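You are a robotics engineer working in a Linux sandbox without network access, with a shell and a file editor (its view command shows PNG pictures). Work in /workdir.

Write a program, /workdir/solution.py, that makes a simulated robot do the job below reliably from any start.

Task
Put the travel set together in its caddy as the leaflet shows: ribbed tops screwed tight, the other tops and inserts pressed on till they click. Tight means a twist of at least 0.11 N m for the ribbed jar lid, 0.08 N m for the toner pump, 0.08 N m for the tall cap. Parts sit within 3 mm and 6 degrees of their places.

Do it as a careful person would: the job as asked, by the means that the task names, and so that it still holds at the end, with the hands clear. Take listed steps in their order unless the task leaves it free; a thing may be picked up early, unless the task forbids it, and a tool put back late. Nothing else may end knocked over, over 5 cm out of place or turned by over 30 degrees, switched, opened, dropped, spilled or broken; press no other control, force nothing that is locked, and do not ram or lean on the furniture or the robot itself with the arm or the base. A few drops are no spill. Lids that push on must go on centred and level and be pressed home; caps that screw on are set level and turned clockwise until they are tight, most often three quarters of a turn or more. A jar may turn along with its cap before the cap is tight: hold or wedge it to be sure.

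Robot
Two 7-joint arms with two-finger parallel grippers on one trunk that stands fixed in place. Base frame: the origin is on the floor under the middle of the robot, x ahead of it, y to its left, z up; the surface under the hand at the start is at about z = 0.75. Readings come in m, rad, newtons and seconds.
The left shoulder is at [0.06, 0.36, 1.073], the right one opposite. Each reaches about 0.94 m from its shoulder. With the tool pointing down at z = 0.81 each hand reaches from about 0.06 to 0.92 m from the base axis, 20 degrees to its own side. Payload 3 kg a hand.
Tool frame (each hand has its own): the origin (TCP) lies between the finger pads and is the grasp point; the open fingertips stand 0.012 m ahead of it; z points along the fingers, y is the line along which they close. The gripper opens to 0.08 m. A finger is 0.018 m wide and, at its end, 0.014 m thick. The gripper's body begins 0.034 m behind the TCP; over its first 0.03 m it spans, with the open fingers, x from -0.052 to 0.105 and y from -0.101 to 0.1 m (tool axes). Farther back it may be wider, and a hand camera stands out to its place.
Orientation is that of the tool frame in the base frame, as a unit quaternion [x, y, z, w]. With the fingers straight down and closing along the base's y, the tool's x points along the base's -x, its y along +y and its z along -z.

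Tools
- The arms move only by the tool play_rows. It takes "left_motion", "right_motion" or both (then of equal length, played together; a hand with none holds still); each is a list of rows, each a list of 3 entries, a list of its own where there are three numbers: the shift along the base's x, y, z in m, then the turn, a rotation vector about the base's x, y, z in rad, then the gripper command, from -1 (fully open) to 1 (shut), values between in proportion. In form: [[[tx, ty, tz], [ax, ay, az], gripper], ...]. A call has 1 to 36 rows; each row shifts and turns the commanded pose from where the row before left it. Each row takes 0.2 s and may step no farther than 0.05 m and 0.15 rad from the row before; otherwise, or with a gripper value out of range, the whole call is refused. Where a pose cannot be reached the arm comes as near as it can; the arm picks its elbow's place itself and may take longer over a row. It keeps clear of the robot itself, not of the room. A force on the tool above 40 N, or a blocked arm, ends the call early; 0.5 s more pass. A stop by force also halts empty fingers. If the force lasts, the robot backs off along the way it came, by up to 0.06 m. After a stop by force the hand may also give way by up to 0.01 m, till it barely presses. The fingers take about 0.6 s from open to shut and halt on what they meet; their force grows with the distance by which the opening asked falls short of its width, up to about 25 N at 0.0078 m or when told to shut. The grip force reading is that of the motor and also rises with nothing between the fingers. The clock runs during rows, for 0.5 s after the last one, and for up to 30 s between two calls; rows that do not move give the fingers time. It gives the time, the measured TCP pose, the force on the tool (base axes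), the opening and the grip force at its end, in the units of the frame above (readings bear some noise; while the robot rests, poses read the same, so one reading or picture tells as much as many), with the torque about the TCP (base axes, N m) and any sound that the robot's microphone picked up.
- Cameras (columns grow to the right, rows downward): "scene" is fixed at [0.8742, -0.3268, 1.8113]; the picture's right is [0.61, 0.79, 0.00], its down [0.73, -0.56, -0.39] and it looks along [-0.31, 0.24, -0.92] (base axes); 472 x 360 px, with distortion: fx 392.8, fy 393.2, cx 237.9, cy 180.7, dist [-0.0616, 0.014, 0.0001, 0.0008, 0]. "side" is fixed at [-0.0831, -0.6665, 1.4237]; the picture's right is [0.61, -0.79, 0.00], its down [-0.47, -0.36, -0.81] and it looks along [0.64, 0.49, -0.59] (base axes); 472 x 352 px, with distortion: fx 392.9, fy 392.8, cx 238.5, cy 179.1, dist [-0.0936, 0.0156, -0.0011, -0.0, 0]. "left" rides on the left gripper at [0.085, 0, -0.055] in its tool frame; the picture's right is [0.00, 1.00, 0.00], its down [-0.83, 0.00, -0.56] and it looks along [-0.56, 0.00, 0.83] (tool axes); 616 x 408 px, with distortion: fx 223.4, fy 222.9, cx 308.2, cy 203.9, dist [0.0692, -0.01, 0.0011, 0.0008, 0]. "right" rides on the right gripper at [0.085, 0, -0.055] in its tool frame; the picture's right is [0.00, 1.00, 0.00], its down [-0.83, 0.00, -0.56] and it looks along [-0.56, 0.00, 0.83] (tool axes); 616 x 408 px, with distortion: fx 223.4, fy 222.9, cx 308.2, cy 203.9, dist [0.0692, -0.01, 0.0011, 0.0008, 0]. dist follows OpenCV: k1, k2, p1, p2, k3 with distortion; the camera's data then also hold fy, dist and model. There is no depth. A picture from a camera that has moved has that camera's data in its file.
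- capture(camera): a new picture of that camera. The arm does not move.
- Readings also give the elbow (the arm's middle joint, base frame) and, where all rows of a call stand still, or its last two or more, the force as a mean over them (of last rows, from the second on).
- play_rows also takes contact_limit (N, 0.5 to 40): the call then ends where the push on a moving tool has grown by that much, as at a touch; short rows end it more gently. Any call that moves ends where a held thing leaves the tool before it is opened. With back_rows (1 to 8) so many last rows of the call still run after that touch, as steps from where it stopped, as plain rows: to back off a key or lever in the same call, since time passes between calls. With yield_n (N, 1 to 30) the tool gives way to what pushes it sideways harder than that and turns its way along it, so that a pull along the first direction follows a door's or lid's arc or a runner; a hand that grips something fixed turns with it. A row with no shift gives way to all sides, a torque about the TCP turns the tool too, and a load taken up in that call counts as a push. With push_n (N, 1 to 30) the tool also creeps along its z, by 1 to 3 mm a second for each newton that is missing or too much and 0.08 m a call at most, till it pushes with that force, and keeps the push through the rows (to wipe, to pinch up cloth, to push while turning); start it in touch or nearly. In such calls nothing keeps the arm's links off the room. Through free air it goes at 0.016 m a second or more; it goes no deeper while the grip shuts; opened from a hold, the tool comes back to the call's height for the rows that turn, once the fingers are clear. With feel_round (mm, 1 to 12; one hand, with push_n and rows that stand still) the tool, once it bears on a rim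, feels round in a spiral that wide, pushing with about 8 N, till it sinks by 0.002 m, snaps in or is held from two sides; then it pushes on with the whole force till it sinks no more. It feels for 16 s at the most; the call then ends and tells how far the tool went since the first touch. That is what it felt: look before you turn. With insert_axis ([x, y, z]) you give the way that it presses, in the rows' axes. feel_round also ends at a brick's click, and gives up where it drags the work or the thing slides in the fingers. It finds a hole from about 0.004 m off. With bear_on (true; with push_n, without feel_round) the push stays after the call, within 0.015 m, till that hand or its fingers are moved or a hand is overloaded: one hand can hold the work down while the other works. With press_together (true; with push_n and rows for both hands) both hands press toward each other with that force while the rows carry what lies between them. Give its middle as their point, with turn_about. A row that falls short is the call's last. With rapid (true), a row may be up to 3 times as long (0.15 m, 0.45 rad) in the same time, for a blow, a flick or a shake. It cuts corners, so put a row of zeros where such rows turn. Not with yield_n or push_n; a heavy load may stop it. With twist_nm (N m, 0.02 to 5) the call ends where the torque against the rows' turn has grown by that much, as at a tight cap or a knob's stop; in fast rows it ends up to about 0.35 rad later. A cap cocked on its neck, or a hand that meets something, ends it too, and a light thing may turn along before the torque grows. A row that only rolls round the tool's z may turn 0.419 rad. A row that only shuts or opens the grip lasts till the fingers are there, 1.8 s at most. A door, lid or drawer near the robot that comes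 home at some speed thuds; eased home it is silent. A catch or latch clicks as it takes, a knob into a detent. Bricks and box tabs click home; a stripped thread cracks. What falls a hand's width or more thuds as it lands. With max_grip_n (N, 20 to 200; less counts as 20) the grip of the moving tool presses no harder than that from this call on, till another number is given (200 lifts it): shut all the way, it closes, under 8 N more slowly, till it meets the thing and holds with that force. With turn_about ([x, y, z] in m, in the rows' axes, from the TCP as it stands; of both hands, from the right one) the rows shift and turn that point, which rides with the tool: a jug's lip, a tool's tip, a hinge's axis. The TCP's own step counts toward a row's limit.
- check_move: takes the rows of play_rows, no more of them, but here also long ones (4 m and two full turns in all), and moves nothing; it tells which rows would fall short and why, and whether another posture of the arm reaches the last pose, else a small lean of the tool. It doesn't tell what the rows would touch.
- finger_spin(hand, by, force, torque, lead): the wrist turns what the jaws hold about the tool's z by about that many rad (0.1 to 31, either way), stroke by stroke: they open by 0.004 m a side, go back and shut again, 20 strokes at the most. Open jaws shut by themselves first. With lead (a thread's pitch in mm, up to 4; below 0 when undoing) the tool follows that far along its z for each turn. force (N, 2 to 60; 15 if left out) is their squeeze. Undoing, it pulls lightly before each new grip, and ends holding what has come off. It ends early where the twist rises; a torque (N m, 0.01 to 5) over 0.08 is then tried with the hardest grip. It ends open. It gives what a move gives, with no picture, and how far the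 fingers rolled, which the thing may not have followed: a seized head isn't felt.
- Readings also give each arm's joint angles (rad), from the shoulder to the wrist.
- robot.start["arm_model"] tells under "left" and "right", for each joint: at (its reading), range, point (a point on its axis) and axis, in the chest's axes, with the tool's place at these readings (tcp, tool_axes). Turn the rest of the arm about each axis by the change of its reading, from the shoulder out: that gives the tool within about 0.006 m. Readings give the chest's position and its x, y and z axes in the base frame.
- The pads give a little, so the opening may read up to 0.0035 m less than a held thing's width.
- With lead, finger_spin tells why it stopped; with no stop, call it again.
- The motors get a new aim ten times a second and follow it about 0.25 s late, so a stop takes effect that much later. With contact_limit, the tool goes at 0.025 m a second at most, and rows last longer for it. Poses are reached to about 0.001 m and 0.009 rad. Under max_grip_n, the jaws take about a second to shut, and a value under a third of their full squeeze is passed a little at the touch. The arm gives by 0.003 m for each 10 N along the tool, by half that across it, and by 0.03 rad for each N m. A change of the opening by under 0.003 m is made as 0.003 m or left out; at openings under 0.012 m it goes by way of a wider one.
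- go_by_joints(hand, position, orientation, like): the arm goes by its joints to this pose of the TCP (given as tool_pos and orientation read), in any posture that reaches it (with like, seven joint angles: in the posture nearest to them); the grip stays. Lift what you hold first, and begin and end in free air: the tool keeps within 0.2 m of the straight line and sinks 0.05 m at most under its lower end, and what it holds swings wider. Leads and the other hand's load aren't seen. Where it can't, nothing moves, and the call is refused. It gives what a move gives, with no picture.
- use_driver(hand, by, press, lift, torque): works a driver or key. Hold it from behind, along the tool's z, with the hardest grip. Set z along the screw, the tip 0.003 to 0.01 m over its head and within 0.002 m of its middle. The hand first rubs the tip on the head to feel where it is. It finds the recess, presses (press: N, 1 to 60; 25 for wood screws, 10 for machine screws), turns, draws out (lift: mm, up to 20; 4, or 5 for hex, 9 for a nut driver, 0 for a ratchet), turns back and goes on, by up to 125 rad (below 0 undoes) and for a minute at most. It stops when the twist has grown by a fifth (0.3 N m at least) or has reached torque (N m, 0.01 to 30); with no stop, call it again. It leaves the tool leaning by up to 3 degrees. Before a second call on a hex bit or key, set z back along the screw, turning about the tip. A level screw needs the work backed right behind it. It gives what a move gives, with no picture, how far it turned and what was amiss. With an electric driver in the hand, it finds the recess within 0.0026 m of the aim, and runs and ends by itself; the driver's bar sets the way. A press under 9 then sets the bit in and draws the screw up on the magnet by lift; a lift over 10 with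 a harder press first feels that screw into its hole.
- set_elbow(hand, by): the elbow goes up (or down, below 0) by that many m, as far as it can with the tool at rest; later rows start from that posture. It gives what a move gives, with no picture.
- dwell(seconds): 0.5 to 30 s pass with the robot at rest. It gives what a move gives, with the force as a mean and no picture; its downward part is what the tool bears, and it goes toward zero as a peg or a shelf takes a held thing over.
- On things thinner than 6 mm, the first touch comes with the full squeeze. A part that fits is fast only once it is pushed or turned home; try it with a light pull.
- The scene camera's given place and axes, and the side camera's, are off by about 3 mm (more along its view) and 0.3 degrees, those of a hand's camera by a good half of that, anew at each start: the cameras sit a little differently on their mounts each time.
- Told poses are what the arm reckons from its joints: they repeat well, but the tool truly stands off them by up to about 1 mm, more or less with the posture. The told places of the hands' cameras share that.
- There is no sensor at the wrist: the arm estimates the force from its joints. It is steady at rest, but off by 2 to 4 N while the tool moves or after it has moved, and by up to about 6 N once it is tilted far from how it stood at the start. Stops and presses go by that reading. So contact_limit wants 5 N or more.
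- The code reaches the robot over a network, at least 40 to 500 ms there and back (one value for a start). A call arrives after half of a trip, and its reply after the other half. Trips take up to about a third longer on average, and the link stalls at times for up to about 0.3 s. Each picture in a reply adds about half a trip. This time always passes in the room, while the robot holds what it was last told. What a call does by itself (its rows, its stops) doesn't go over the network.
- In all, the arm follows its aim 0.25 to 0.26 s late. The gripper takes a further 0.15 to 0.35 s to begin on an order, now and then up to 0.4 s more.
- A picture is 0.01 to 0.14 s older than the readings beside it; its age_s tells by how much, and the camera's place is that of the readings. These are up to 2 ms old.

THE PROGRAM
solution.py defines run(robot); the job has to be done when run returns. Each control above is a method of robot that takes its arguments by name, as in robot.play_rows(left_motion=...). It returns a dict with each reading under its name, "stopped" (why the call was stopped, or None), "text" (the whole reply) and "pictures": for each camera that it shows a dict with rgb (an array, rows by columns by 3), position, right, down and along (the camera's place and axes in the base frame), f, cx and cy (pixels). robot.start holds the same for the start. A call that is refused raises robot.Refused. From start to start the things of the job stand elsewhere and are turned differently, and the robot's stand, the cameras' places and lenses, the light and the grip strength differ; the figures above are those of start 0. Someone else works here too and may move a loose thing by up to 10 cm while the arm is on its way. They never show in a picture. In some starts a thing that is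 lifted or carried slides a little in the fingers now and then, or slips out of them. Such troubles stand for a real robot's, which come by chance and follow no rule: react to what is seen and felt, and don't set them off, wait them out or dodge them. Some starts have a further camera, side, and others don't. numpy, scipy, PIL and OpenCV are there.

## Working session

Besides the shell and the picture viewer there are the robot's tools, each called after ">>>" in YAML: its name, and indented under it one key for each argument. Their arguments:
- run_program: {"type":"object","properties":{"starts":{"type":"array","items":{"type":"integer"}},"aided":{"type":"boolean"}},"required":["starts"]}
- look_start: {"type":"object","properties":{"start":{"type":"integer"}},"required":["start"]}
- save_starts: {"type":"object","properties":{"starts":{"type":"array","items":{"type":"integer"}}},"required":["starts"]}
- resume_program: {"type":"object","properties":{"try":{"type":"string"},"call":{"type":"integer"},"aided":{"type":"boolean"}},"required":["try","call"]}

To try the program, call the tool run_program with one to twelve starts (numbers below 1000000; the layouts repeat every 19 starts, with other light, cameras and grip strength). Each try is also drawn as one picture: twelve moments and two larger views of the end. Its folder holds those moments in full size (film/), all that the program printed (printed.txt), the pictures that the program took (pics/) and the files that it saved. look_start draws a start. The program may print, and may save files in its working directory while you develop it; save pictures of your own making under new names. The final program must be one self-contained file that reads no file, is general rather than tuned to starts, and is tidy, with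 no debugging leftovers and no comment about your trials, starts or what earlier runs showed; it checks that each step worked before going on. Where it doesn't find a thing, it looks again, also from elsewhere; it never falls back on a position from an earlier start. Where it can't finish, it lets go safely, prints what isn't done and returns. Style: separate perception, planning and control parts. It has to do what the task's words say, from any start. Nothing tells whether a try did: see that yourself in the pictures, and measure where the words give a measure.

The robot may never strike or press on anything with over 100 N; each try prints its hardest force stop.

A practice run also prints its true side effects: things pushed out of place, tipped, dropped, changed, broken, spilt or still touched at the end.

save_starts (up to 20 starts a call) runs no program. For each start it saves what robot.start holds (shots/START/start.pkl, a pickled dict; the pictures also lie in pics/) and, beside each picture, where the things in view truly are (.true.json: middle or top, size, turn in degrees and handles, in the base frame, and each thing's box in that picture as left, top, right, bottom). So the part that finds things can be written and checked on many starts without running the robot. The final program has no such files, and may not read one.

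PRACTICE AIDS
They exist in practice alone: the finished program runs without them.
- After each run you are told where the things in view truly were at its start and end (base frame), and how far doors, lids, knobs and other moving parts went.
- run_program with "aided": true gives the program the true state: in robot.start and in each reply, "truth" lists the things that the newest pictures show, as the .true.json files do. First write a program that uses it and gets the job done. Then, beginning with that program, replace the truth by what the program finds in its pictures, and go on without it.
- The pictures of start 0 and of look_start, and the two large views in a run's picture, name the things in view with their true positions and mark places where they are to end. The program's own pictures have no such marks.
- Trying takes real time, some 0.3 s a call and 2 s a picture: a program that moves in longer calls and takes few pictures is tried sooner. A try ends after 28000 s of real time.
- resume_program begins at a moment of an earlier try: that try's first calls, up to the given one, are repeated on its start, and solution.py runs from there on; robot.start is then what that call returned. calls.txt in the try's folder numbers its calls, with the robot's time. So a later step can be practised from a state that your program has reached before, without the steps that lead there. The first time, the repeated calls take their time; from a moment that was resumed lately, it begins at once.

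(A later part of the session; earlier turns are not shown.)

```bash
cd /workdir; cat src/c4_find.py src/c5_scene.py src/c6_observer.py z_dev.py logv.py
```

```text
LOOSE_ORDER = ("square jar", "toner bottle", "jar lid", "talc shaker", "roller bottle", "tall cap", "talc cap", "cream refill",
               "brush handle", "brush head", "lip balm", "toner pump", "sifter", "balm cap", "pump button", "roller ball",
               "ball holder", "wide cover", "narrow cover")
CREDIBLE, CONVINCING, PLAIN = 1.1, 1.4, 2.0
CADDY_YAWS = np.arange(8) * np.pi / 8
LEAFLET_LEAN = 31 * DEG
STAND_ON_MAT = pose(None, [88 * MM, 101 * MM, 6 * MM])
PUMP_IN_STAND = pose(None, [0, 0, 3.5 * MM])


def tilt_of(T):
    return angle_between(T[:3, 2], UP)


def lies(T):
    return abs(T[2, 2]) < 0.7


def upright(T, pivot=np.zeros(3)):
    return turned_about(T, swing(T[:3, 2], UP), apply(T, pivot))


def flipped(shape, T):
    return turned_about(T, np.pi * T[:3, 0], apply(T, shape.heart))


def aligned(shape, T, like):
    """The pose turned about the shape's own axis to be as like the other as its symmetry allows."""
    R = T[:3, :3].T @ like[:3, :3]
    angle = np.arctan2(R[1, 0] - R[0, 1], R[0, 0] + R[1, 1])
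    return T @ pose(turn((angle - shape.square * wrapped(angle, np.pi / 2)) * UP))


def apart(shape, A, B):
    """How far the shape's two ends are from each other's places at two poses."""
    ends = [np.zeros(3), 2 * shape.middle]
    return float(np.linalg.norm(apply(A, ends) - apply(B, ends), axis=1).max())


def attitudes(shape):
    """A spread of the ways in which a loose part may lean, lie or stand on its head."""
    slender = shape.height > 4 * shape.half_width
    tilts = [(15, 4), (60, 6), (90, 20 if slender else 10), (180, shape.height < 3 * shape.half_width)]
    spins = [0, 45 * DEG] if shape.square else [0]
    return [turn(way * UP) @ turn([0, tilt * DEG, 0]) @ turn(spin * UP) for tilt, count in tilts
            for way in np.arange(count) * 2 * np.pi / max(count, 1) for spin in spins[:2 if tilt < 30 else 1]]


def floor_under(points, mats, margin=0.0):
    """The height of the table or mat under each point, with the mats taken larger by the margin."""
    half = SHAPES["mat"].solids[0].core + MM + margin
    on_mat = [(np.abs(apply(inverse(mat), points)[..., :2]) < half).all(-1) for mat in mats]
    return np.where(np.any(on_mat, 0), MAT, TABLE)


def unrest(shape, T, mats):
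    """How far a pose would have a thing sink into the table or a mat, or float above them."""
    cloud = apply(T, shape.cloud)
    sunk = (floor_under(cloud, mats, -4 * MM) - cloud[:, 2]).max()
    afloat = (cloud[:, 2] - floor_under(cloud, mats, 4 * MM)).min()
    return max(sunk - 2 * MM, afloat - 2 * MM, 0.0)


def coverage(evidence, shape, T):
    """From 1 where the pictures show the shape's colours at that pose to -1 where they show ground; 0 if it is hidden."""
    (total,), (seen,) = evidence.score(shape, evidence.votes(shape), T[None, :3, :3], apply(T, shape.heart)[None])
    return float(total / max(seen, 0.5))


def judged(evidence, shape, votes, fit):
    """Adds how well the colours fill the fit's outline and stop there, and what the fit is worth in all."""
    R, heart = fit.pose[None, :3, :3], apply(fit.pose, shape.heart)[None]
    (total,), (seen,) = evidence.score(shape, votes, R, heart)
    (wide_total,), (wide_seen,) = evidence.score(shape, votes, R, heart, 1.5)
    beyond = (wide_total - total) / max(wide_seen - seen, 0.1)
    fit.fill = float(total / max(seen, 0.1) - max(beyond + 0.2, 0))
    fit.worth = fit.fill * min(seen, 1.3) ** 0.5 + 1.5 * fit.support
    return fit


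def candidates(evidence, shape, votes, spots, axes, tumbling, random):
    """The few distinct poses near the spots that cover the shape's colours best."""
    places, axes = map(np.array, zip(*itertools.product(spots, axes)))
    found = []
    for T in climb(evidence, shape, votes, axes, places, tumbling, random):
        marks = apply(T, [np.zeros(3), 2 * shape.middle, [shape.radius * shape.square, 0, 0]])
        if all(np.abs(marks - other).max() > 0.25 * shape.half_width for _, other in found):
            found.append((T, marks))
    return [T for T, _ in found[:4]]


def find_standing(shape, evidence, area, yaws, random, lean=0.0):
    """Finds a large thing that stands on the table at about one of the yaws."""
    votes = evidence.votes(shape)
    axes = [turn(yaw * UP) @ turn([0, lean, 0]) for yaw in yaws]
    spots = [spot for _, spot in evidence.spots(shape, votes, area, [TABLE + shape.heart[2] * np.cos(lean)], 3)]
    spots += [spots[0] + 0.3 * shape.half_width * level(way * np.pi / 2)[:2] for way in range(4)]
    poses = [raised(T, TABLE - T[2, 3]) for T in candidates(evidence, shape, votes, spots, axes, False, random)]
    if shape is SHAPES["caddy"]:
        poses += [T @ pose(turn(np.pi * UP)) for T in poses]
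    tie = stiffness([10 * MM, 10 * MM, 0.5 * MM], [0.001, 0.001, 0.1])
    fits = [judged(evidence, shape, votes, fit_pose(shape, T, evidence.views, tie, (), (14, 10, 7, 5, 3, 2))) for T in poses]
    return max(fits, key=lambda fit: fit.worth, default=None)


def settled(shape, T, mats):
    """The nearest pose in which a shape stands or lies flat; if that is about on the table or a mat, then right on it."""
    up, heart = T[2, :3], apply(T, shape.heart)
    side = level(heading(up) - shape.square * wrapped(heading(up), np.pi / 2))
    T = turned_about(T, swing(T[:3, :3] @ max(UP, -UP, side, key=lambda way: way @ up), UP), heart)
    rise = floor_under(heart, mats) + resting_heights(shape, T[None, :3, :3])[0] - heart[2]
    return raised(T, rise * (abs(rise) < 5 * MM))


def fit_loose(shape, T, views, others, mats, reaches=(5, 4, 3, 3, 2, 2)):
    """Fits a loose part. One that all but stands or lies flat is taken to do so, unless a mat's edge may tilt it."""
    fit = fit_pose(shape, T, views, stiffness(4 * MM, 0.2), others, reaches, pivot=shape.heart)
    flat = settled(shape, fit.pose, mats)
    if turn_between(flat, fit.pose) < 14 * DEG:
        tie, cloud = stiffness([3 * MM, 3 * MM, 0.5 * MM], [0.002, 0.002, 0.1]), apply(flat, shape.sparse_cloud)
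        flat_fit = fit_pose(shape, flat, views, tie, others, (3, 2, 2), pivot=shape.heart)
        even = floor_under(cloud, mats, 2 * MM).max() == floor_under(cloud, mats, -2 * MM).min()
        if flat_fit.support > fit.support - (0.12 if even or turn_between(flat, fit.pose) < 5 * DEG else 0.02):
            return flat_fit
    return fit


def openness(shape, T, views, others, end):
    """How open a cap looks at its foot (0) or its top (1): above 0 if open, below if shut, 0 if out of sight.

    A bore is darker than its rim and than the wall. The open end of a clear cap lets more of the table shine through."""
    ring, found = np.array([level(angle * DEG) for angle in range(0, 360, 30)]), []
    for view in views:
        sight = unit(apply(inverse(T), view.eye) - shape.middle)
        disc = np.vstack([0.25 * ring, 0.55 * ring]) * shape.bore + end * shape.height * UP
        rim = ring * (shape.bore + shape.radius) / 2 + end * shape.height * UP
        wall = [shape.radius * level(heading(sight) + aside) + height * shape.height * UP
                for aside in np.linspace(-0.6, 0.6, 7) for height in (0.35, 0.5, 0.65)]
        if (2 * end - 1) * sight[2] > 0.35 and in_sight(view, apply(T, np.vstack([disc, wall])), others).mean() > 0.9:
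            disc, rim, wall = (np.median(sample(view.tones, view.project(apply(T, points))), 0) for points in (disc, rim, wall))
            clear = shape.paint[0][0] == "haze"
            found.append((wall - disc) @ [0, 3, 1] - 0.2 if clear else (rim + 0.5 * wall - 1.5 * disc)[2] - 0.55)
    return float(np.mean(found)) if found else 0.0


def find_loose(name, evidence, area, others, mats, random):
    """Finds a part that stands, leans or lies within the area."""
    shape = SHAPES[name]
    votes = evidence.votes(shape)

    def rated(T):
        fit = judged(evidence, shape, votes, fit_loose(shape, T, evidence.views, others, mats))
        fit.worth -= unrest(shape, fit.pose, mats) / (10 * MM) + 0.2 * (tilt_of(fit.pose) > 105 * DEG)
        return fit

    spins = [turn(spin * DEG * UP) for spin in ([0, 30, 60] if shape.square else [0])]
    fits = []
    for rank, (strength, spot) in enumerate(evidence.spots(shape, votes, area, [TABLE + shape.heart[2], TABLE + shape.half_width], 12)):
        best = max([fit.worth for fit in fits], default=0)
        if best > CONVINCING and (rank > 2 or strength < 0.1):
            break
        here = [rated(T) for T in candidates(evidence, shape, votes, [spot], spins, False, random)[:2]]
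        if max(fit.worth for fit in here) < PLAIN:
            here += [rated(T) for T in candidates(evidence, shape, votes, [spot], attitudes(shape), True, random)[:3]]
        fits += here
    best = max(fits, key=lambda fit: fit.worth)
    if tilt_of(best.pose) > 45 * DEG:
        return max(best, rated(flipped(shape, best.pose)), key=lambda fit: fit.worth)
    return best


def bare_ground(views, table, mats):
    """Points of the table top and its mats, each with the radius of the empty ground round it."""
    cell = 5 * MM
    grid, within = raster(table, cell, 3 * cell)
    places, total = np.dstack([grid, np.full(grid.shape[:2], (TABLE + MAT) / 2)]), 0
    for view in views:
        tones = sample(view.tones, view.project(places))
        seen = in_sight(view, places.reshape(-1, 3)).reshape(grid.shape[:2])
        total = total + seen * np.where(likeness(tones, "wood") + likeness(tones, "mat") > 4 * STRAY, 1, -0.7)
    empty = (total > 0) | (floor_under(places, mats) == MAT)
    empty = cv2.morphologyEx(empty.astype(np.uint8), cv2.MORPH_CLOSE, np.ones((3, 3)))
    inland = cv2.distanceTransform(within.astype(np.uint8), cv2.DIST_L2, 5) * cell - 0.025
    radii = np.minimum(cv2.distanceTransform(empty, cv2.DIST_L2, 5) * cell, inland)
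    return places[::3, ::3].reshape(-1, 3), radii[::3, ::3].ravel()


class Scene:
    """What is known about the things on the table."""

    def __init__(self):
        self.poses = {}
        self.placed = []
        self.missing = {}
        self.oriented = set()
        self.table = self.bare = None

    @property
    def mats(self):
        return [self.poses[name] for name in ("left mat", "right mat") if name in self.poses]

    @property
    def loose(self):
        return [name for name in self.poses if name in STEPS and name not in self.placed]

    def put(self, name, T):
        """Notes where a part is. The ball always counts as upright."""
        self.poses[name] = pose(None, apply(T, SHAPES[name].middle) - SHAPES[name].middle) if name == "roller ball" else T
        self.missing.pop(name, None)

    def lose(self, name, place):
        """Notes that a part has to be looked for round a place."""
        self.poses.pop(name, None)
        self.oriented.discard(name)
        self.missing[name] = place

    def carry(self, names, T):
        """Moves things together, so that the first of them gets that pose."""
        motion = T @ inverse(self.poses[names[0]])
        self.poses.update({name: motion @ self.poses[name] for name in names})

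    def things(self, ignore=()):
        """The shapes and poses of all that rises above the mats."""
        return [(SHAPES[name], T) for name, T in self.poses.items() if name not in ignore and not name.endswith("mat")]

    def obstacles(self, ignore=()):
        """Points on the things; the basket counts as taller for its handles and wares."""
        clouds = [apply(T, shape.sparse_cloud * [1, 1, 1.25 if shape is SHAPES["basket"] else 1]) for shape, T in self.things(ignore)]
        return np.vstack([np.zeros((0, 3)), *clouds])

    def seat(self, name):
        """Where a part belongs, going by the nearest of its carriers that is in place."""
        onto, (x, y) = STEPS[name].onto, WELLS.get(name, (0, 0))
        base = self.poses[onto] if onto == "caddy" or onto in self.placed else self.seat(onto)
        return base @ pose(None, [x * MM, y * MM, STEPS[name].seat])

    def socket(self, name, kind):
        """The pose of a part in its "seat", or of the pump as it hangs in its "stand" or loose in the bottle's "neck"."""
        if kind == "stand":
            return self.poses["pump stand"] @ PUMP_IN_STAND
        return raised(self.seat(name), (kind == "neck") * STEPS[name].travel)

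    def depth(self, name, kind):
        """How far the foot of a part in its socket is below the socket's rim."""
        holders = ("pump stand",) if kind == "stand" else ("caddy", *self.stack(name))
        return max(self.poses[part][2, 3] + SHAPES[part].height for part in holders) - self.socket(name, kind)[2, 3]

    def stack(self, name):
        """The parts that are in place in the well where this one belongs, the lowest first."""
        return tuple(part for part in self.placed if carriers(part)[-1] == carriers(name)[-1])

    def loose_near(self, places, but):
        """The loose parts near any of the places, those first that are the most in a hand's way."""
        gaps = {}
        for name in set(self.loose) - {but}:
            cloud = apply(self.poses[name], SHAPES[name].sparse_cloud)
            distances = np.linalg.norm(cloud[:, None, :2] - np.array(places)[:, :2], axis=2).min(1)
            if distances.min() < 0.13:
                gaps[name] = (distances - 2 * (cloud[:, 2] - TABLE)).min()
        return sorted(gaps, key=gaps.get)

    def free_spots(self, name, shun):
        """A few flat, empty spots with their costs: the more room round them and the nearer to the part, the better."""
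        reach, (points, radii) = SHAPES[name].reach, self.bare
        flat = floor_under(points, self.mats, reach + 6 * MM) == floor_under(points, self.mats, -reach - 6 * MM)
        points = points[flat & (radii > reach + 6 * MM)]
        points[:, 2] = floor_under(points, self.mats)
        gaps = cKDTree(self.obstacles((name,))[:, :2]).query(points[:, :2])[0] - reach
        origin = self.poses.get(name, self.poses["caddy"])[:3, 3]
        costs = 2 * np.linalg.norm(points - origin, axis=1) + 0.03 / np.clip(gaps, MM, 0.12)
        from_mats = np.min([np.abs(apply(inverse(mat), points)[:, :2]).max(1) for mat in self.mats], axis=0)
        costs[(gaps < 12 * MM) | (from_mats > 0.3) | (points[:, 0] > self.poses["leaflet"][0, 3])] = np.inf
        for place in shun:
            costs[np.linalg.norm(points[:, :2] - place[:2], axis=1) < 0.14 + reach] = np.inf
        spots = []
        while len(spots) < 12 and np.isfinite(costs).any():
            spots.append((costs.min(), points[costs.argmin()]))
            costs[np.linalg.norm(points - spots[-1][1], axis=1) < 0.06] = np.inf
        return spots




class Observer:
    """Keeps the scene up to date from the pictures of the hands' cameras."""

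    CLOSE = (9, 7, 5, 3, 2, 2)

    def __init__(self, scene):
        self.scene, self.random = scene, np.random.default_rng(0)

    def evidence(self, views, ignore=()):
        evidence = Evidence(views, self.scene.table)
        for shape, T in self.scene.things(ignore):
            evidence.explain(shape, T)
        return evidence

    def find_fixtures(self, views):
        """Finds the table, the two mats, what stands behind them and the caddy between them; tells if all were seen."""
        scene, askew = self.scene, [-0.2, 0, 0.2]
        scene.table = find_table(views)
        evidence = Evidence(views, scene.table, ("wood",))
        fits = {name: find_standing(SHAPES[name], evidence, around([0.5, side], np.array([0.35, 0.3])), askew, self.random)
                for name, side in (("left mat", 0.3), ("right mat", -0.4))}
        middle = (fits["left mat"].pose[:2, 3] + fits["right mat"].pose[:2, 3]) / 2
        evidence = Evidence(views, scene.table)
        for name, area, yaws, lean in (("basket", around(middle + [0.325, -0.25], np.array([0.125, 0.25])), askew, 0),
                                       ("leaflet", around(middle + [0.275, 0.2], np.array([0.125, 0.3])), askew, LEAFLET_LEAN),
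                                       ("caddy", around(middle, 0.2), CADDY_YAWS, 0)):
            fits[name] = find_standing(SHAPES[name], evidence, area, yaws, self.random, lean)
            evidence.explain(SHAPES[name], fits[name].pose)
        fits["pump stand"] = fit_pose(SHAPES["pump stand"], fits["left mat"].pose @ STAND_ON_MAT, views,
                                      stiffness([3 * MM, 3 * MM, MM], 0.002))
        scene.poses.update({name: fit.pose for name, fit in fits.items()})
        scene.bare = bare_ground(views, scene.table, scene.mats)
        return all(fits[name].worth > 0.6 for name in ("left mat", "right mat", "leaflet", "caddy"))

    def find_caddy(self, views):
        """Finds the caddy after it has been moved, and tells whether it was seen."""
        names = ("caddy", *self.scene.placed)
        area = around(self.scene.poses["caddy"][:3, 3], 0.15)
        fit = find_standing(SHAPES["caddy"], self.evidence(views, names), area, CADDY_YAWS, self.random)
        if fit.worth > 0.6:
            self.scene.carry(names, fit.pose)
        return fit.worth > 0.6

    def find_parts(self, names, views, centre, reach):
        """Looks for loose parts round a point. Those that are not seen for sure count as missing."""
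        scene, evidence = self.scene, self.evidence(views, names)
        for name in names:
            scene.lose(name, scene.missing.get(name, centre))
        for name in sorted(names, key=LOOSE_ORDER.index):
            fit = find_loose(name, evidence, around(centre, reach, scene.table), scene.things(), scene.mats, self.random)
            if fit.worth > CREDIBLE:
                scene.put(name, fit.pose)
                evidence.explain(SHAPES[name], fit.pose)

    def confirm(self, name, views):
        """Measures a loose part closely, and tells whether the newest picture still shows it."""
        scene, shape = self.scene, SHAPES[name]
        evidence, others, before = self.evidence(views, (name,)), scene.things((name,)), scene.poses[name]
        heart = apply(before, shape.heart)
        fit = judged(evidence, shape, evidence.votes(shape), fit_loose(shape, before, views, others, scene.mats, self.CLOSE))
        if fit.worth < PLAIN:
            afresh = find_loose(name, evidence, around(heart, 0.03), others, scene.mats, self.random)
            fit = afresh if afresh.worth > fit.worth + 0.15 else fit
        if fit.worth < CREDIBLE or coverage(self.evidence(views[-1:], (name,)), shape, fit.pose) < -0.3:
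            scene.lose(name, heart)
            return False
        reversed_cap = shape.bore and fit.pose[:3, 2] @ before[:3, 2] < -0.7
        scene.put(name, aligned(shape, flipped(shape, fit.pose) if reversed_cap else fit.pose, before))
        if shape.bore and not lies(fit.pose):
            self.orient(name, views)
        return True

    def orient(self, name, views):
        """Turns the pose of a cap end for end if its top looks more open than its foot."""
        shape, T = SHAPES[name], self.scene.poses[name]
        foot, top = (openness(shape, T, views, self.scene.things((name,)), end) for end in (0, 1))
        self.scene.put(name, flipped(shape, T) if top > foot else T)
        self.scene.oriented.add(name)

    def check_neighbours(self, views):
        """Notes the loose parts near the camera as missing if their places are seen to be empty."""
        evidence = self.evidence(views[-1:])
        for name in self.scene.loose:
            heart = apply(self.scene.poses[name], SHAPES[name].heart)
            if np.linalg.norm(heart - views[-1].eye) < 0.3 and coverage(evidence, SHAPES[name], self.scene.poses[name]) < -0.7:
                self.scene.lose(name, heart)

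    def follow(self, names, shape, views):
        """Measures an upright thing closely and moves those that ride on it along; tells whether it was seen."""
        tie = stiffness([2 * MM, 2 * MM, MM], [0.001, 0.001, 0.1])
        fit = fit_pose(shape, upright(self.scene.poses[names[0]]), views, tie, self.scene.things(names), self.CLOSE)
        if fit.support > 0.25:
            self.scene.carry(names, fit.pose)
        return fit.support > 0.25

    def follow_socket(self, name, kind, views):
        """Measures where the socket of a part is now, and tells whether it was seen."""
        stack = self.scene.stack(name)
        if kind == "stand":
            return self.follow(("pump stand",), SHAPES["pump stand"], views)
        caddy_seen = self.follow(("caddy", *self.scene.placed), SHAPES["caddy"], views)
        return self.follow(stack, stacked(stack), views) if stack else caddy_seen

    def grip_seen(self, name, held, views):
        """The pose of a held part in the tool frame, given the one that it is believed to have."""
        shape, tie = SHAPES[name], stiffness([MM, 0.2 * MM, 3 * MM], [0.003, 0.1, 0.003])
        fit = fit_pose(shape, held, [view.from_tool() for view in views], tie, (), (12, *self.CLOSE), pivot=inverse(held)[:3, 3])
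        return fit.pose if fit.support > 0.3 and apart(shape, fit.pose, held) > 1.5 * MM else held

    def seen_seated(self, name, views):
        """The pose of a part that has been put on its seat, or None if it is not seen there."""
        shape, seat = SHAPES[name], self.scene.seat(name)
        fit = fit_pose(shape, seat, views, stiffness(2 * MM, [0.05, 0.05, 0.1]), self.scene.things((name,)), self.CLOSE)
        colours = coverage(self.evidence(views, carriers(name)), shape, fit.pose)
        return fit.pose if fit.support + 0.3 * colours > 0.4 else None


# ---- development only ----
import pickle, time, traceback
LOG, PICS, STATE = [], [0], {}
def _plain(x):
    if isinstance(x, View): return ('view', x.index, x.hand, x.opening, x.tool, x.mount, x.gain, x.load and (x.load_name, x.load[1]))
    if isinstance(x, Shape): return 'shape'
    if isinstance(x, (list, tuple)): return type(x)(_plain(v) for v in x)
    if isinstance(x, (Arm,)): return x.hand
    if isinstance(x, Transfer): return ('plan', x.name, x.hand, x.tool, x.grip.pose, x.grip.width, x.goals.kind)
    if isinstance(x, Goals): return x.kind
    if isinstance(x, Exception): return str(x)
    return x
def _wrap(cls, name, scene=True):
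    f = getattr(cls, name)
    def g(self, *a, **k):
        S = self.scene; e = dict(op=name, t=STATE.get('t'), call=STATE.get('n'), args=_plain(a), before=dict(S.poses), placed=list(S.placed), truth=STATE.get('truth')); LOG.append(e); c = time.process_time()
        try:
            r = f(self, *a, **k); e['result'] = _plain(r); return r
        except Exception as x:
            e['error'] = repr(x); raise
        finally:
            e['after'] = dict(S.poses); e['cpu'] = time.process_time() - c; e['t1'] = STATE.get('t')
    setattr(cls, name, g)
for _n in [n for n in vars(Observer) if not n.startswith('_') and n not in ('evidence', 'CLOSE', 'follow') and callable(getattr(Observer, n))]: _wrap(Observer, _n)
for _n in ('pick', 'insert', 'set_down', 'click_on', 'screw_on', 'square_up', 'check_seated', 'search', 'find_socket', 'place', 'survey'):
    if hasattr(Assembler, _n): _wrap(Assembler, _n)
_wrap(Planner, 'next_move')
_look = Arm.look
def look(self):
    v = _look(self); v.index = STATE['n']; v.load_name = self.load; return v
Arm.look = look
class Recorder:
    def __init__(s, robot): s.r = robot; s.start = robot.start; s.Refused = robot.Refused; STATE['n'] = 0
    def __getattr__(s, name):
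        def f(**k):
            e = dict(op='call', name=name, k=k); LOG.append(e)
            try: o = getattr(s.r, name)(**k)
            except s.Refused as x:
                e['refused'] = str(x); raise
            STATE['n'] += 1; STATE['t'] = o.get('time_s', STATE.get('t')); e['call'] = STATE['n']
            if o.get('truth'): STATE['truth'] = o['truth']
            e['reply'] = {a: b for a, b in o.items() if a not in ('pictures', 'arm_model')}
            return o
        return f
_run, _init = run, Assembler.__init__
def init(self, robot): _init(self, robot); STATE['job'] = self
Assembler.__init__ = init
def run(robot):
    try: _run(Recorder(robot))
    except Exception: traceback.print_exc()
    S = STATE['job'].scene; print('t=%.0f calls=%d cpu=%.0f' % (STATE['t'], STATE['n'], time.process_time()))
    pickle.dump(dict(log=LOG, table=S.table, bare=S.bare), open('log.pkl', 'wb'))
from lib import *
use('a_','b1','b2','b3','b4','b5','c1','c2','c3','c4','c5','c6','d1','d2')
def rundir(r):
    if '_' in str(r):
        a,b=str(r).split('_'); return f'/workdir/runs/{int(a):03d}_start{b}'
    return glob.glob(f'/workdir/runs/{int(r):03d}_start*')[0]
class Run:
    def __init__(s,r):
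        s.dir=rundir(r); s.D=pickle.load(open(s.dir+'/log.pkl','rb')); s.log=s.D['log']
        fs=sorted((f for f in glob.glob(s.dir+'/pics/*.png') if int(f.split('/')[-1].split('_')[0])>0),key=lambda f:int(f.split('/')[-1].split('_')[0])); cs=[e['call'] for e in s.log if e['op']=='call' and e['name']=='capture']
        s.files=dict(zip(cs,fs[-len(cs):]))
    def view(s,v):
        _,i,h,op,tool,mount,gain,load=v; f=s.files[i]
        w=View(loadpic(f),h,op,mount,load and (SHAPES[load[0]],load[1])); w.tool=tool; w.gain=gain; w.index=i; return w
    def scene(s,e):
        S=Scene(); S.poses=dict(e['before']); S.placed=list(e['placed']); S.table=s.D['table']; S.bare=s.D['bare']; return S
    def ops(s,*names): return [e for e in s.log if e['op'] in names]
def tru(e,n):
    for t in e.get('truth') or []:
        if TRUE_NAME.get(t['name'],t['name'])==n: return t
def err(e,n,T):
    t=tru(e,n)
    if T is None: return 'none'
    c=apply(T,SHAPES[n].middle)
    return ('e=%s tilt %.0f/%d'%(((c-t['centre'])*1000).round(1),tilt_of(T)/DEG,t['tilt'])) if t else 'p=%s tilt %.0f'%((c*1000).round(),tilt_of(T)/DEG)
def tool_of(o,h): return pose(Rotation.from_quat(o[h+'_orientation']).as_matrix(),o[h+'_tool_pos'])
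def callstr(e):
    k=e['k']; o=e.get('reply')
    if o is None: return 'REFUSED %s %s'%(e['name'],e.get('refused'))
    if e['name']=='capture': return '%d capture'%e['call']
    h=k.get('hand') or ('left' if 'left_motion' in k else 'right'); T=tool_of(o,h); r=k.get(h+'_motion',[])
    return '%d t%.0f %s %s n%d d=%s %s-> %s yaw %.0f lean %.1f F=%s Mz %.2f w%.1f g%.0f %s %s'%(e['call'],o['time_s'],e['name'][:4],h[0],len(r),(np.sum([x[0] for x in r],0)*1000).round(1) if r else '',' '.join('%s=%s'%(a[:5],b) for a,b in k.items() if a in('contact_limit','push_n','twist_nm')),(T[:3,3]*1000).round(1),heading(-T[:3,0])/DEG,lean_of(T)/DEG,np.round(o[h+'_wrist_force']).astype(int),o[h+'_torque'][2],o[h+'_width']*1000,o[h+'_grasp_force'],(o['stopped'] or '')[:40],o.get('heard',''))
def line(e):
    op,a=e['op'],e.get('args'); r=e.get('result'); x=' ERR '+e['error'][:90] if 'error' in e else ''
    if op=='call': return '      '+callstr(e)
    head='%s t%.0f %s'%(e['call'],e['t'] or 0,op)
    if op=='confirm': n=a[0]; return '%s %s %s: %s -> %s'%(head,n,r,err(e,n,e['before'].get(n)),err(e,n,e['after'].get(n)))
    if op=='next_move': return '%s %s -> %s cpu %.0f'%(head,a[0],r and '%s %s lean %.0f w%.0f %s'%(r[1],r[2],lean_of(r[3])/DEG,r[5]*1000,r[6]),e['cpu'])
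    if op=='grip_seen': return '%s %s d=%s rot %.1f'%(head,a[0],((r-a[1])[:3,3]*1000).round(1),turn_between(r,a[1])/DEG)
    if op=='follow_socket':
        ch={n:((e['after'][n]-T)[:3,3]*1000).round(1) for n,T in e['before'].items() if n in('caddy','pump stand',carriers(a[0])[-1]) and n in e['after'] and differ(T,e['after'][n])}
        return '%s %s %s %s'%(head,a[0],r,' '.join('%s %s %s'%(n,d,err(e,n,e['after'][n])[:24] if tru(e,n) else '') for n,d in ch.items()))
    if op=='seen_seated': return '%s %s %s'%(head,a[0],err(e,a[0],r))
    if op=='find_parts': return '%s %s'%(head,' | '.join('%s %s'%(n,err(e,n,e['after'].get(n))) for n in a[0] if len(a[0])<5 or n not in e['after'] or (tru(e,n) and np.abs(apply(e['after'][n],SHAPES[n].middle)-tru(e,n)['centre']).max()>0.003)))
    if op=='check_neighbours':
        gone=set(e['before'])-set(e['after']); return '%s %s'%(head,gone) if gone else None
    if op in('pick','find_socket','place') and not x: return None
    return '%s %s %s%s (%.0fs)'%(head,[b for b in a if isinstance(b,str)],r if isinstance(r,(bool,np.bool_)) else '',x,(e['t1'] or 0)-(e['t'] or 0))
if __name__=='__main__':
    R=Run(sys.argv[1]); lo,hi=(map(int,sys.argv[2:4]) if len(sys.argv)>3 else (0,1e9)); calls=len(sys.argv)>4
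    for e in R.log:
        if lo<=(e.get('call') or lo)<=hi and (e['op']!='call' or calls or ('refused' in e and len(sys.argv)<4)):
            l=line(e)
            if l: print(l)
```

```bash
cd /workdir; cat src/c1_camera.py src/c2_fit.py src/c3_search.py
```

```text
# ======================================================================================================================
# Perception
# ======================================================================================================================

CAMERA_MOUNT = pose(turn([0, -0.5972, 0]) @ turn([0, 0, np.pi / 2]), [0.085, 0, -0.055])


class View:
    """One picture of a hand's camera, with the pose of the tool and the shape and grip pose of what it held."""

    def __init__(self, picture, hand, opening, mount=CAMERA_MOUNT, load=None):
        self.rgb = picture["rgb"]
        self.hand, self.opening, self.load = hand, opening, load
        u, _, v = np.linalg.svd(np.array([picture["right"], picture["down"], picture["along"]], float).T)
        self.tool = pose(u @ v, picture["position"]) @ inverse(CAMERA_MOUNT)
        self.mount = mount
        self.focal = np.array([picture["f"], picture.get("fy", picture["f"])])
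        self.centre = np.array([picture["cx"], picture["cy"]])
        self.distortion = np.array(picture.get("dist", np.zeros(5)), float)
        self.gain = np.ones(3, np.float32)

    @cached_property
    def image(self):
        return self.rgb.astype(np.float32)

    @cached_property
    def tones(self):
        """Redness, blueness and brightness of each pixel, on a logarithmic scale."""
        logs = cv2.log(cv2.GaussianBlur(self.image, (3, 3), 0.6) * self.gain + 8)
        return cv2.transform(logs, np.array([[1, -1, 0], [0, -1, 1], [1 / 3, 1 / 3, 1 / 3]]))

    @property
    def camera(self):
        return self.tool @ self.mount

    @property
    def eye(self):
        return self.camera[:3, 3]

    def recalibrate(self, mount, gain):
        self.mount, self.gain = mount, gain
        self.__dict__.pop("tones", None)

    def from_tool(self):
        """The same picture with the tool's frame as its world, for looking at the hand and what it holds."""
        view = copy.copy(self)
        view.tool, view.load = np.eye(4), None
        return view

    def pixels(self, local):
        """Pixels of points given in the camera's frame; points far outside the view come out far outside, too."""
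        depth = np.maximum(local[..., 2], 1e-3)
        x, y = local[..., 0] / depth, local[..., 1] / depth
        k1, k2, p1, p2, k3 = self.distortion
        r2 = np.minimum(x * x + y * y, 3.0)
        radial = 1 + r2 * (k1 + r2 * (k2 + r2 * k3))
        bent = [x * radial + 2 * p1 * x * y + p2 * (r2 + 2 * x * x), y * radial + p1 * (r2 + 2 * y * y) + 2 * p2 * x * y]
        return np.clip(np.stack(bent, -1) * self.focal + self.centre, -3e3, 3e3)

    def project(self, points):
        return self.pixels(apply(inverse(self.camera), points))

    def rays(self, pixels):
        matrix = np.array([[self.focal[0], 0, self.centre[0]], [0, self.focal[1], self.centre[1]], [0, 0, 1]])
        flat = cv2.undistortPointsIter(np.asarray(pixels, float).reshape(-1, 1, 2), matrix, self.distortion, None, None,
                                       (cv2.TERM_CRITERIA_COUNT, 20, 0)).reshape(-1, 2)
        return unit(np.c_[flat, np.ones(len(flat))] @ self.camera[:3, :3].T)

    def framed(self, pixels, border=3):
        rows, columns = self.rgb.shape[:2]
        u, v = pixels[..., 0], pixels[..., 1]
        return (u > border) & (u < columns - border) & (v > border + 3) & (v < rows - border)


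def sample(image, pixels):
    """The image's values at the pixels, interpolated."""
    flat = pixels.reshape(-1, 2).astype(np.float32)
    spare = -len(flat) % 256
    grid = np.vstack([flat, np.zeros((spare + 256 * (len(flat) == 0), 2), np.float32)]).reshape(-1, 256, 2)
    values = cv2.remap(image, grid, None, cv2.INTER_LINEAR, borderMode=cv2.BORDER_REPLICATE)
    return values.reshape((-1,) + image.shape[2:])[:len(flat)].reshape(pixels.shape[:-1] + image.shape[2:])


def edge_profiles(image, pixels, normals, reach):
    """Offsets along the normals, the pixels there, and the relative contrast of an edge at each."""
    offsets = np.arange(-reach - 1, reach + 1.01, 0.5)
    lines = pixels[:, None] + offsets[:, None] * normals[:, None]
    aside = (normals[:, ::-1] * [1, -1])[:, None]
    values = (sample(image, lines - aside) + sample(image, lines) + sample(image, lines + aside)) / 3
    slope = values[:, 4:] + values[:, 3:-1] - values[:, 1:-3] - values[:, :-4]
    scale = values.mean(1, keepdims=True)
    scale = 0.5 * scale + 0.5 * scale.mean(2, keepdims=True) + 12
    return offsets[2:-2], lines[:, 2:-2], np.sqrt(((slope / scale) ** 2).mean(2)) / 3


def edge_peaks(offsets, contrast):
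    """The contrast where it has a local peak (else 0), and the peaks' offsets to a fraction of a pixel."""
    left, middle, right = contrast[:, :-2], contrast[:, 1:-1], contrast[:, 2:]
    peak = (middle >= left) & (middle > right)
    shift = 0.25 * (right - left) / np.maximum(2 * middle - left - right, 1e-6)
    return np.where(peak, middle, 0), offsets[1:-1] + np.where(peak, shift, 0)




@dataclass
class Fit:
    """A fitted pose, the share of the expected edges that were found there, and the number of edge points in view."""

    pose: np.ndarray
    support: float = 0.0
    points: int = 0
    spread: np.ndarray = None
    fill: float = 0.0
    worth: float = 0.0


def behind_fingers(view, points, margin=1.5 * MM):
    """Which points the view's own gripper hides, or the part in it."""
    to_tool = inverse(view.tool)
    eye, local = view.mount[:3, 3], apply(to_tool, points)
    boxes = gripper_boxes(view.opening)[:7] + margin * np.array([-1, 1])[:, None]
    with np.errstate(divide="ignore", invalid="ignore"):
        crossings = (boxes[None] - eye) / (local - eye)[:, None, None]
    enter, leave = crossings.min(2).max(2), crossings.max(2).min(2)
    hidden = ((enter < leave) & (leave > 0) & (enter < 1)).any(1)
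    if view.load:
        shape, back = view.load[0], inverse(view.load[1])
        hidden |= shape.hides(apply(back, local), apply(back, eye), 2 * margin)
    return hidden


def in_sight(view, points, others=(), margin=1.0 * MM):
    """Which points are in the picture and hidden neither by the gripper nor by the other (shape, pose) pairs."""
    seen = view.framed(view.project(points)) & ~behind_fingers(view, points)
    if seen.any():
        middle = points[seen].mean(0)
        size, way = np.linalg.norm(points[seen] - middle, axis=1).max(), view.eye - middle
        for shape, T in others:
            offset = apply(T, shape.middle) - middle
            if np.linalg.norm(offset - np.clip(offset @ way / (way @ way), 0, 1) * way) < size + shape.reach:
                back = inverse(T)
                seen[seen] = ~shape.hides(apply(back, points[seen]), apply(back, view.eye), margin, skip=2 * margin + MM)
    return seen


def visible_edges(shape, T, view, others):
    places, tangents, _, outline = shape.edges(apply(inverse(T), view.eye))
    seen = in_sight(view, apply(T, places), others) if others is not None else slice(None)
    return places[seen], tangents[seen], outline[seen]


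def match_edges(view, points, tangents, reach):
    """For points on edges of a model: how far off the picture's edge is, its contrast, and how the distance changes
    as the points move (pixels per m), with the length in pixels that each point stands for."""
    pixels = view.project(points)
    slopes = (view.project(points[:, None] + 1e-4 * np.eye(3)) - pixels[:, None]) / 1e-4
    along = np.einsum("ni,nij->nj", tangents, slopes)
    across = unit(along)[:, ::-1] * [1, -1]
    offsets, _, contrast = edge_profiles(view.image, pixels, across, reach)
    peaks, at = edge_peaks(offsets, contrast)
    best = (np.minimum(peaks, 0.25) * np.exp(-(at / reach) ** 2)).argmax(1)[:, None]
    gap, contrast = np.take_along_axis(at, best, 1)[:, 0], np.take_along_axis(peaks, best, 1)[:, 0]
    return gap, contrast, np.einsum("nij,nj->ni", slopes, across), np.linalg.norm(along, axis=1)


def stiffness(shift, tilt, axes=np.eye(3)):
    """How firmly a fit is tied to its prior pose, given the expected errors along and about the axes."""
    frame = np.kron(np.eye(2), axes)
    return frame @ np.diag(1 / np.r_[np.ones(3) * shift, np.ones(3) * tilt] ** 2) @ frame.T


def fit_pose(shape, prior, views, tie, others=(), reaches=(6, 4, 3, 2, 2), start=None, pivot=None):
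    """Moves a shape until its edges lie on those in the pictures. The tie holds its pivot (its foot) near the prior."""
    T = prior if start is None else start
    pivot = np.zeros(3) if pivot is None else pivot
    for step, reach in enumerate(reaches):
        if step % 3 == 0:
            edges = [(view, *visible_edges(shape, T, view, others)[:2]) for view in views]
            edges = [edge for edge in edges if len(edge[1]) > 5]
            if not edges:
                return Fit(T)
        centre, rows = apply(T, pivot), []
        for view, places, tangents in edges:
            points = apply(T, places)
            gap, contrast, slope, length = match_edges(view, points, tangents @ T[:3, :3].T, reach)
            rows.append(np.c_[gap, contrast, np.minimum(length * shape.spacing / 4, 1), slope, np.cross(points - centre, slope)])
        rows = np.vstack(rows)
        gap, found, share, J = rows[:, 0], np.clip(rows[:, 1] / 0.05 - 0.3, 0, 1), rows[:, 2], rows[:, 3:]
        error = np.r_[apply(prior, pivot) - centre, rotvec_of(prior[:3, :3] @ T[:3, :3].T)]
        move, scale = np.zeros(6), 0.3 * reach
        for _ in range(4):
            weights = share * found / (1 + ((gap - J @ move) / scale) ** 2) ** 2 / (2 * scale) ** 2
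            information = (J.T * weights) @ J + tie
            move = np.linalg.solve(information, (J.T * weights) @ gap + tie @ error)
        T = shifted(turned_about(T, move[3:], centre), move[:3])
    close = np.exp(-0.5 * ((gap - J @ move) / 0.8) ** 2)
    return Fit(T, float((share * found * close).sum() / share.sum()), len(gap), np.sqrt(np.diag(np.linalg.inv(information))))


class PadEdges:
    """The straight edges of the two finger pads that the hand's own camera sees, in the tool frame."""

    spacing = 1.0 * MM
    SIZE = (7.5, -4.7, 10.5, 2.0, 10.1, 8.92, -6.2)

    def __init__(self, opening):
        side, rear, tip, inner, outer, link, far = self.SIZE
        lines = [((side, inner, tip), (side, outer, tip)), ((side, outer, tip), (side, outer, rear)),
                 ((side, link, rear), (-side, link, rear)), ((-side, link, far), (-side, inner, far))]
        places, tangents = [], []
        for (a, b), mirror in itertools.product(np.array(lines) * MM + [0, opening / 2, 0], ([1, 1, 1], [1, -1, 1])):
            places.append(np.linspace(a, b, 12)[2:-2] * mirror)
            tangents.append(np.tile(unit(b - a) * mirror, (8, 1)))
        self.places, self.tangents = np.vstack(places), np.vstack(tangents)

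    def edges(self, _eye):
        return self.places, self.tangents, None, np.ones(len(self.places), bool)


def find_mount(views):
    """Where a camera truly sits on its gripper, from pictures with equally open fingers; and how well they fit."""
    view = views[0].from_tool()
    view.image, view.mount = np.mean([v.image for v in views], 0), CAMERA_MOUNT
    tie, pads = stiffness(3 * MM, [0.002, 0.002, 0.004], CAMERA_MOUNT[:3, :3]), PadEdges(view.opening)
    fits = [fit_pose(pads, np.eye(4), [view], tie, None, (7, 5, 4, 3, 2, 2, 1.5), pose(None, shift), view.eye)
            for shift in [np.zeros(3), *(3 * MM * CAMERA_MOUNT[:3, :2].T), *(-3 * MM * CAMERA_MOUNT[:3, :2].T)]]
    best = max(fits, key=lambda fit: fit.support)
    return inverse(best.pose) @ CAMERA_MOUNT, best.support


MAT_COLOUR = np.array([88.0, 102.0, 105.0])
STRAY = 0.05


def colour_gain(views):
    """The factors that bring a camera's colours to those of the table of materials, judged by the mat."""
    colours = np.vstack([cv2.blur(view.rgb, (3, 3))[20:260:4, ::4].reshape(-1, 3) for view in views]).astype(float)
    r, g, b = np.log(colours + 4).T
    wood = np.median(g[(r - g > 0.25) & (g - b > 0.6)])
    mat = (b - r > 0.03) & (b - r < 0.5) & (g - r > 0.03) & (np.abs(b - g) < 0.2) & (np.abs(g - wood) < 0.35)
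    return (MAT_COLOUR / np.median(colours[mat], 0)).astype(np.float32)


def likeness(tones, material):
    """The density of the material's tones at each pixel's tone."""
    total = 0
    for cloud in np.array(MATERIALS[material]) / 100:
        (a, b, c), spread = cloud[6:], cloud[3:6]
        whiten = np.linalg.inv(np.linalg.cholesky(np.array([[1, a, b], [a, 1, c], [b, c, 1]]) * np.outer(spread, spread)))
        squares = cv2.transform(tones, np.c_[whiten, -whiten @ cloud[:3]]) ** 2
        fall = 1 + cv2.transform(squares, np.full((1, 3), 0.2))
        total = total + np.float32(0.07 * np.linalg.det(whiten) / len(MATERIALS[material])) / (fall * fall) ** 2
    return total


def raster(area, cell, border=0.0):
    """A grid of places that covers a convex polygon and a border round it, and which of them lie in the polygon."""
    low, high = area.min(0) - border, area.max(0) + border
    grid = np.dstack(np.meshgrid(*map(np.arange, low, high, [cell, cell]), indexing="ij"))
    corners = np.round((area - low) / cell).astype(np.int32)[:, ::-1]
    return grid, cv2.fillConvexPoly(np.zeros(grid.shape[:2], np.uint8), corners, 1) > 0


def around(point, reach, table=None):
    """A rectangle round a point, as far as it is on the table."""
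    area = np.asarray(point)[:2] + np.array([[-1, -1], [1, -1], [1, 1], [-1, 1]]) * reach
    if table is not None:
        size, common = cv2.intersectConvexConvex(area.astype(np.float32), table.astype(np.float32))
        return common[:, 0].astype(float) if size > 0 else area
    return area


def by_rays(view, test):
    """A test of the camera's rays, made on a coarse grid and spread over the whole picture."""
    rows, columns = view.rgb.shape[:2]
    grid = np.dstack(np.meshgrid(np.arange(4, columns, 8), np.arange(4, rows, 8)))
    passed = test(view.rays(grid)).reshape(grid.shape[:2]).astype(np.float32)
    return cv2.resize(passed, (columns, rows), interpolation=cv2.INTER_NEAREST)


def view_depth(view):
    """How far each pixel sees: not at all on the gripper and at the picture's border, else far."""
    depth = 9 * by_rays(view, lambda rays: ~behind_fingers(view, view.eye + rays))
    depth[:4] = depth[-1] = depth[:, 0] = depth[:, -1] = 0
    return depth


def looks_onto(view, table):
    """1 for the pixels whose rays meet the table top, else 0."""
    sides = np.roll(table, -1, 0) - table

    def test(rays):
        offsets = (view.eye + rays * (TABLE - view.eye[2]) / np.minimum(rays[:, 2:], -1e-3))[:, None, :2] - table
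        turns = sides[:, 0] * offsets[..., 1] - sides[:, 1] * offsets[..., 0]
        return (turns > 0).all(1) | (turns < 0).all(1)
    return by_rays(view, test)


def find_table(views):
    """The outline of the wooden table top, as far as the pictures show it."""
    grid, _ = raster(around([0.55, 0], np.array([0.6, 0.9])), 6 * MM)
    places, total = np.dstack([grid, np.full(grid.shape[:2], TABLE)]), 0
    for view in views:
        seen = in_sight(view, places.reshape(-1, 3)).reshape(grid.shape[:2])
        total = total + seen * np.where(likeness(sample(view.tones, view.project(places)), "wood") > 10 * STRAY, 1, -0.3)
    wood = cv2.morphologyEx((total > 0).astype(np.uint8), cv2.MORPH_OPEN, np.ones((5, 5)))
    return cv2.approxPolyDP(cv2.convexHull(grid[wood > 0].astype(np.float32)), 4 * MM, True)[:, 0].astype(float)


class Evidence:
    """What some pictures say about where a thing is, beyond what the table and the known things explain."""

    def __init__(self, views, table, ground=("wood", "mat")):
        self.views = views
        self.ground = [STRAY + sum(likeness(view.tones, material) for material in ground) for view in views]
        self.depth = [view_depth(view) for view in views]
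        self.unclaimed = [looks_onto(view, table).astype(np.float32) for view in views]

    def explain(self, shape, T):
        """Takes a known thing into account: it claims the pixels that look like it and hides what is behind it."""
        cloud = apply(T, shape.cloud)
        for view, ground, depth, unclaimed in zip(self.views, self.ground, self.depth, self.unclaimed):
            ahead = (cloud - view.eye) @ view.camera[:3, 2] > 10 * MM
            if ahead.sum() < 3:
                continue
            outline = cv2.convexHull(np.round(view.project(cloud[ahead])).astype(np.int32))
            inside = cv2.dilate(cv2.fillConvexPoly(np.zeros(depth.shape, np.uint8), outline, 1), np.ones((3, 3))) > 0
            if inside.any():
                own = sum(likeness(view.tones[inside][None], material)[0] for material, _ in shape.paint)
                unclaimed[inside] *= 3 * own < ground[inside]
                away = np.linalg.norm(apply(T, shape.heart) - view.eye) + max(0.0, 2 * (shape.reach - 50 * MM))
                depth[inside] = np.minimum(depth[inside], away + 0.5 * shape.half_width)

    def votes(self, shape):
        """For each view and material of the shape: from -1 (ground) to 1 (that material) for each pixel.

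        Stray colours say nothing against a mat, since things stand on it."""
        found = [np.array([likeness(view.tones, material) for material, _ in shape.paint]) for view in self.views]
        if shape is SHAPES["mat"]:
            found = [own + STRAY for own in found]
        return [np.minimum((own - ground) / (own + ground), unclaimed)
                for own, ground, unclaimed in zip(found, self.ground, self.unclaimed)]

    def lookup(self, k, points):
        """The pixels of points in view k, whether they are in sight, and the unit vectors to its eye."""
        view, depth = self.views[k], self.depth[k]
        pixels = (view.project(points) + 0.5).astype(np.int32)
        u, v = np.clip(pixels[..., 0], 0, depth.shape[1] - 1), np.clip(pixels[..., 1], 0, depth.shape[0] - 1)
        sight = view.eye - points
        away = np.sqrt(np.einsum("...i,...i", sight, sight))
        return u, v, away < depth[v, u], sight / away[..., None]

    def score(self, shape, votes, R, hearts, swell=1.0):
        """For poses given by axes and hearts: the votes summed over the outline's area, and that area in sight.

        Both are means over the views, in units of the shape's mean outline area."""
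        points, normals, areas, coats = shape.sparse_skin
        turns = R.transpose(0, 2, 1)
        points, normals = hearts[:, None] + swell * (points - shape.heart) @ turns, normals @ turns
        total, seen = 0, 0
        for k, vote in enumerate(votes):
            u, v, visible, sight = self.lookup(k, points)
            weights = np.maximum(np.einsum("npi,npi->np", normals, sight), 0) * visible * areas
            total, seen = total + (weights * vote[coats, v, u]).sum(1), seen + weights.sum(1)
        scale = 4 * swell ** 2 / areas.sum() / len(votes)
        return total * scale, seen * scale

    def spots(self, shape, votes, area, heights, count):
        """How strongly and where the shape's colours gather within the area (a convex polygon), the best first."""
        cell = max(4 * MM, shape.half_width / 12)
        grid, within = raster(area, cell, 2 * shape.half_width)
        size = 2 * int(0.7 * shape.half_width / cell) + 1
        best = np.full(grid.shape[:2], -1.0)
        for height in heights:
            total, seen = 0, 0
            for k, vote in enumerate(votes):
                u, v, visible, _ = self.lookup(k, np.dstack([grid, np.full(grid.shape[:2], height)]))
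                total, seen = total + vote[:, v, u].max(0) * visible, seen + visible
            mean = total / (seen + 0.25 * len(votes))
            best = np.maximum(best, cv2.blur(mean, (size, size)) - np.maximum(cv2.blur(mean, (3 * size, 3 * size)) + 0.2, 0))
        found, best = [], np.where(within, best, -2)
        while not found or (len(found) < count and best.max() > max(found[0][0] - 0.7, -0.4)):
            peak = np.unravel_index(best.argmax(), best.shape)
            found.append((best[peak], grid[peak]))
            best[np.linalg.norm(grid - grid[peak], axis=2) < 1.5 * shape.half_width] = -2
        return found


def resting_heights(shape, R):
    """How high the shape's heart is above its lowest point, for each of the axes R."""
    return -(R[:, 2] @ (shape.cloud - shape.heart).T).min(1)


def climb(evidence, shape, votes, R, places, tumbling, random):
    """Improves poses by trial and error, keeping ever fewer of them. Each rests on the table or a mat."""
    places = np.c_[places, np.full(len(places), (TABLE + MAT) / 2)]
    twists = [0.25, 0.25, 0.35] if tumbling else [0, 0, 0.15]
    for keep, trials, reach in ((60, 6, 1.0), (16, 12, 1.0), (10, 14, 0.7), (6, 16, 0.5), (5, 20, 0.3), (4, 20, 0.2), (4, 20, 0.1)):
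        n = min(keep, len(R))
        noise = random.normal(size=(n, trials, 6)) * reach * (np.arange(trials) > 0)[:, None]
        R = turn((noise[..., 3:] * twists).reshape(-1, 3)) @ np.repeat(R[:n], trials, 0)
        places = (places[:n, None] + noise[..., :3] * [0.3 * shape.half_width, 0.3 * shape.half_width, 4 * MM]).reshape(-1, 3)
        places[:, 2] = np.clip(places[:, 2], TABLE, MAT)
        scores = evidence.score(shape, votes, R, places + np.outer(resting_heights(shape, R), UP))[0].reshape(n, trials)
        chosen = (np.arange(n) * trials + scores.argmax(1))[np.argsort(-scores.max(1))]
        R, places = R[chosen], places[chosen]
    hearts = places + np.outer(resting_heights(shape, R), UP)
    return [pose(axes, heart - axes @ shape.heart) for axes, heart in zip(R, hearts)]
```

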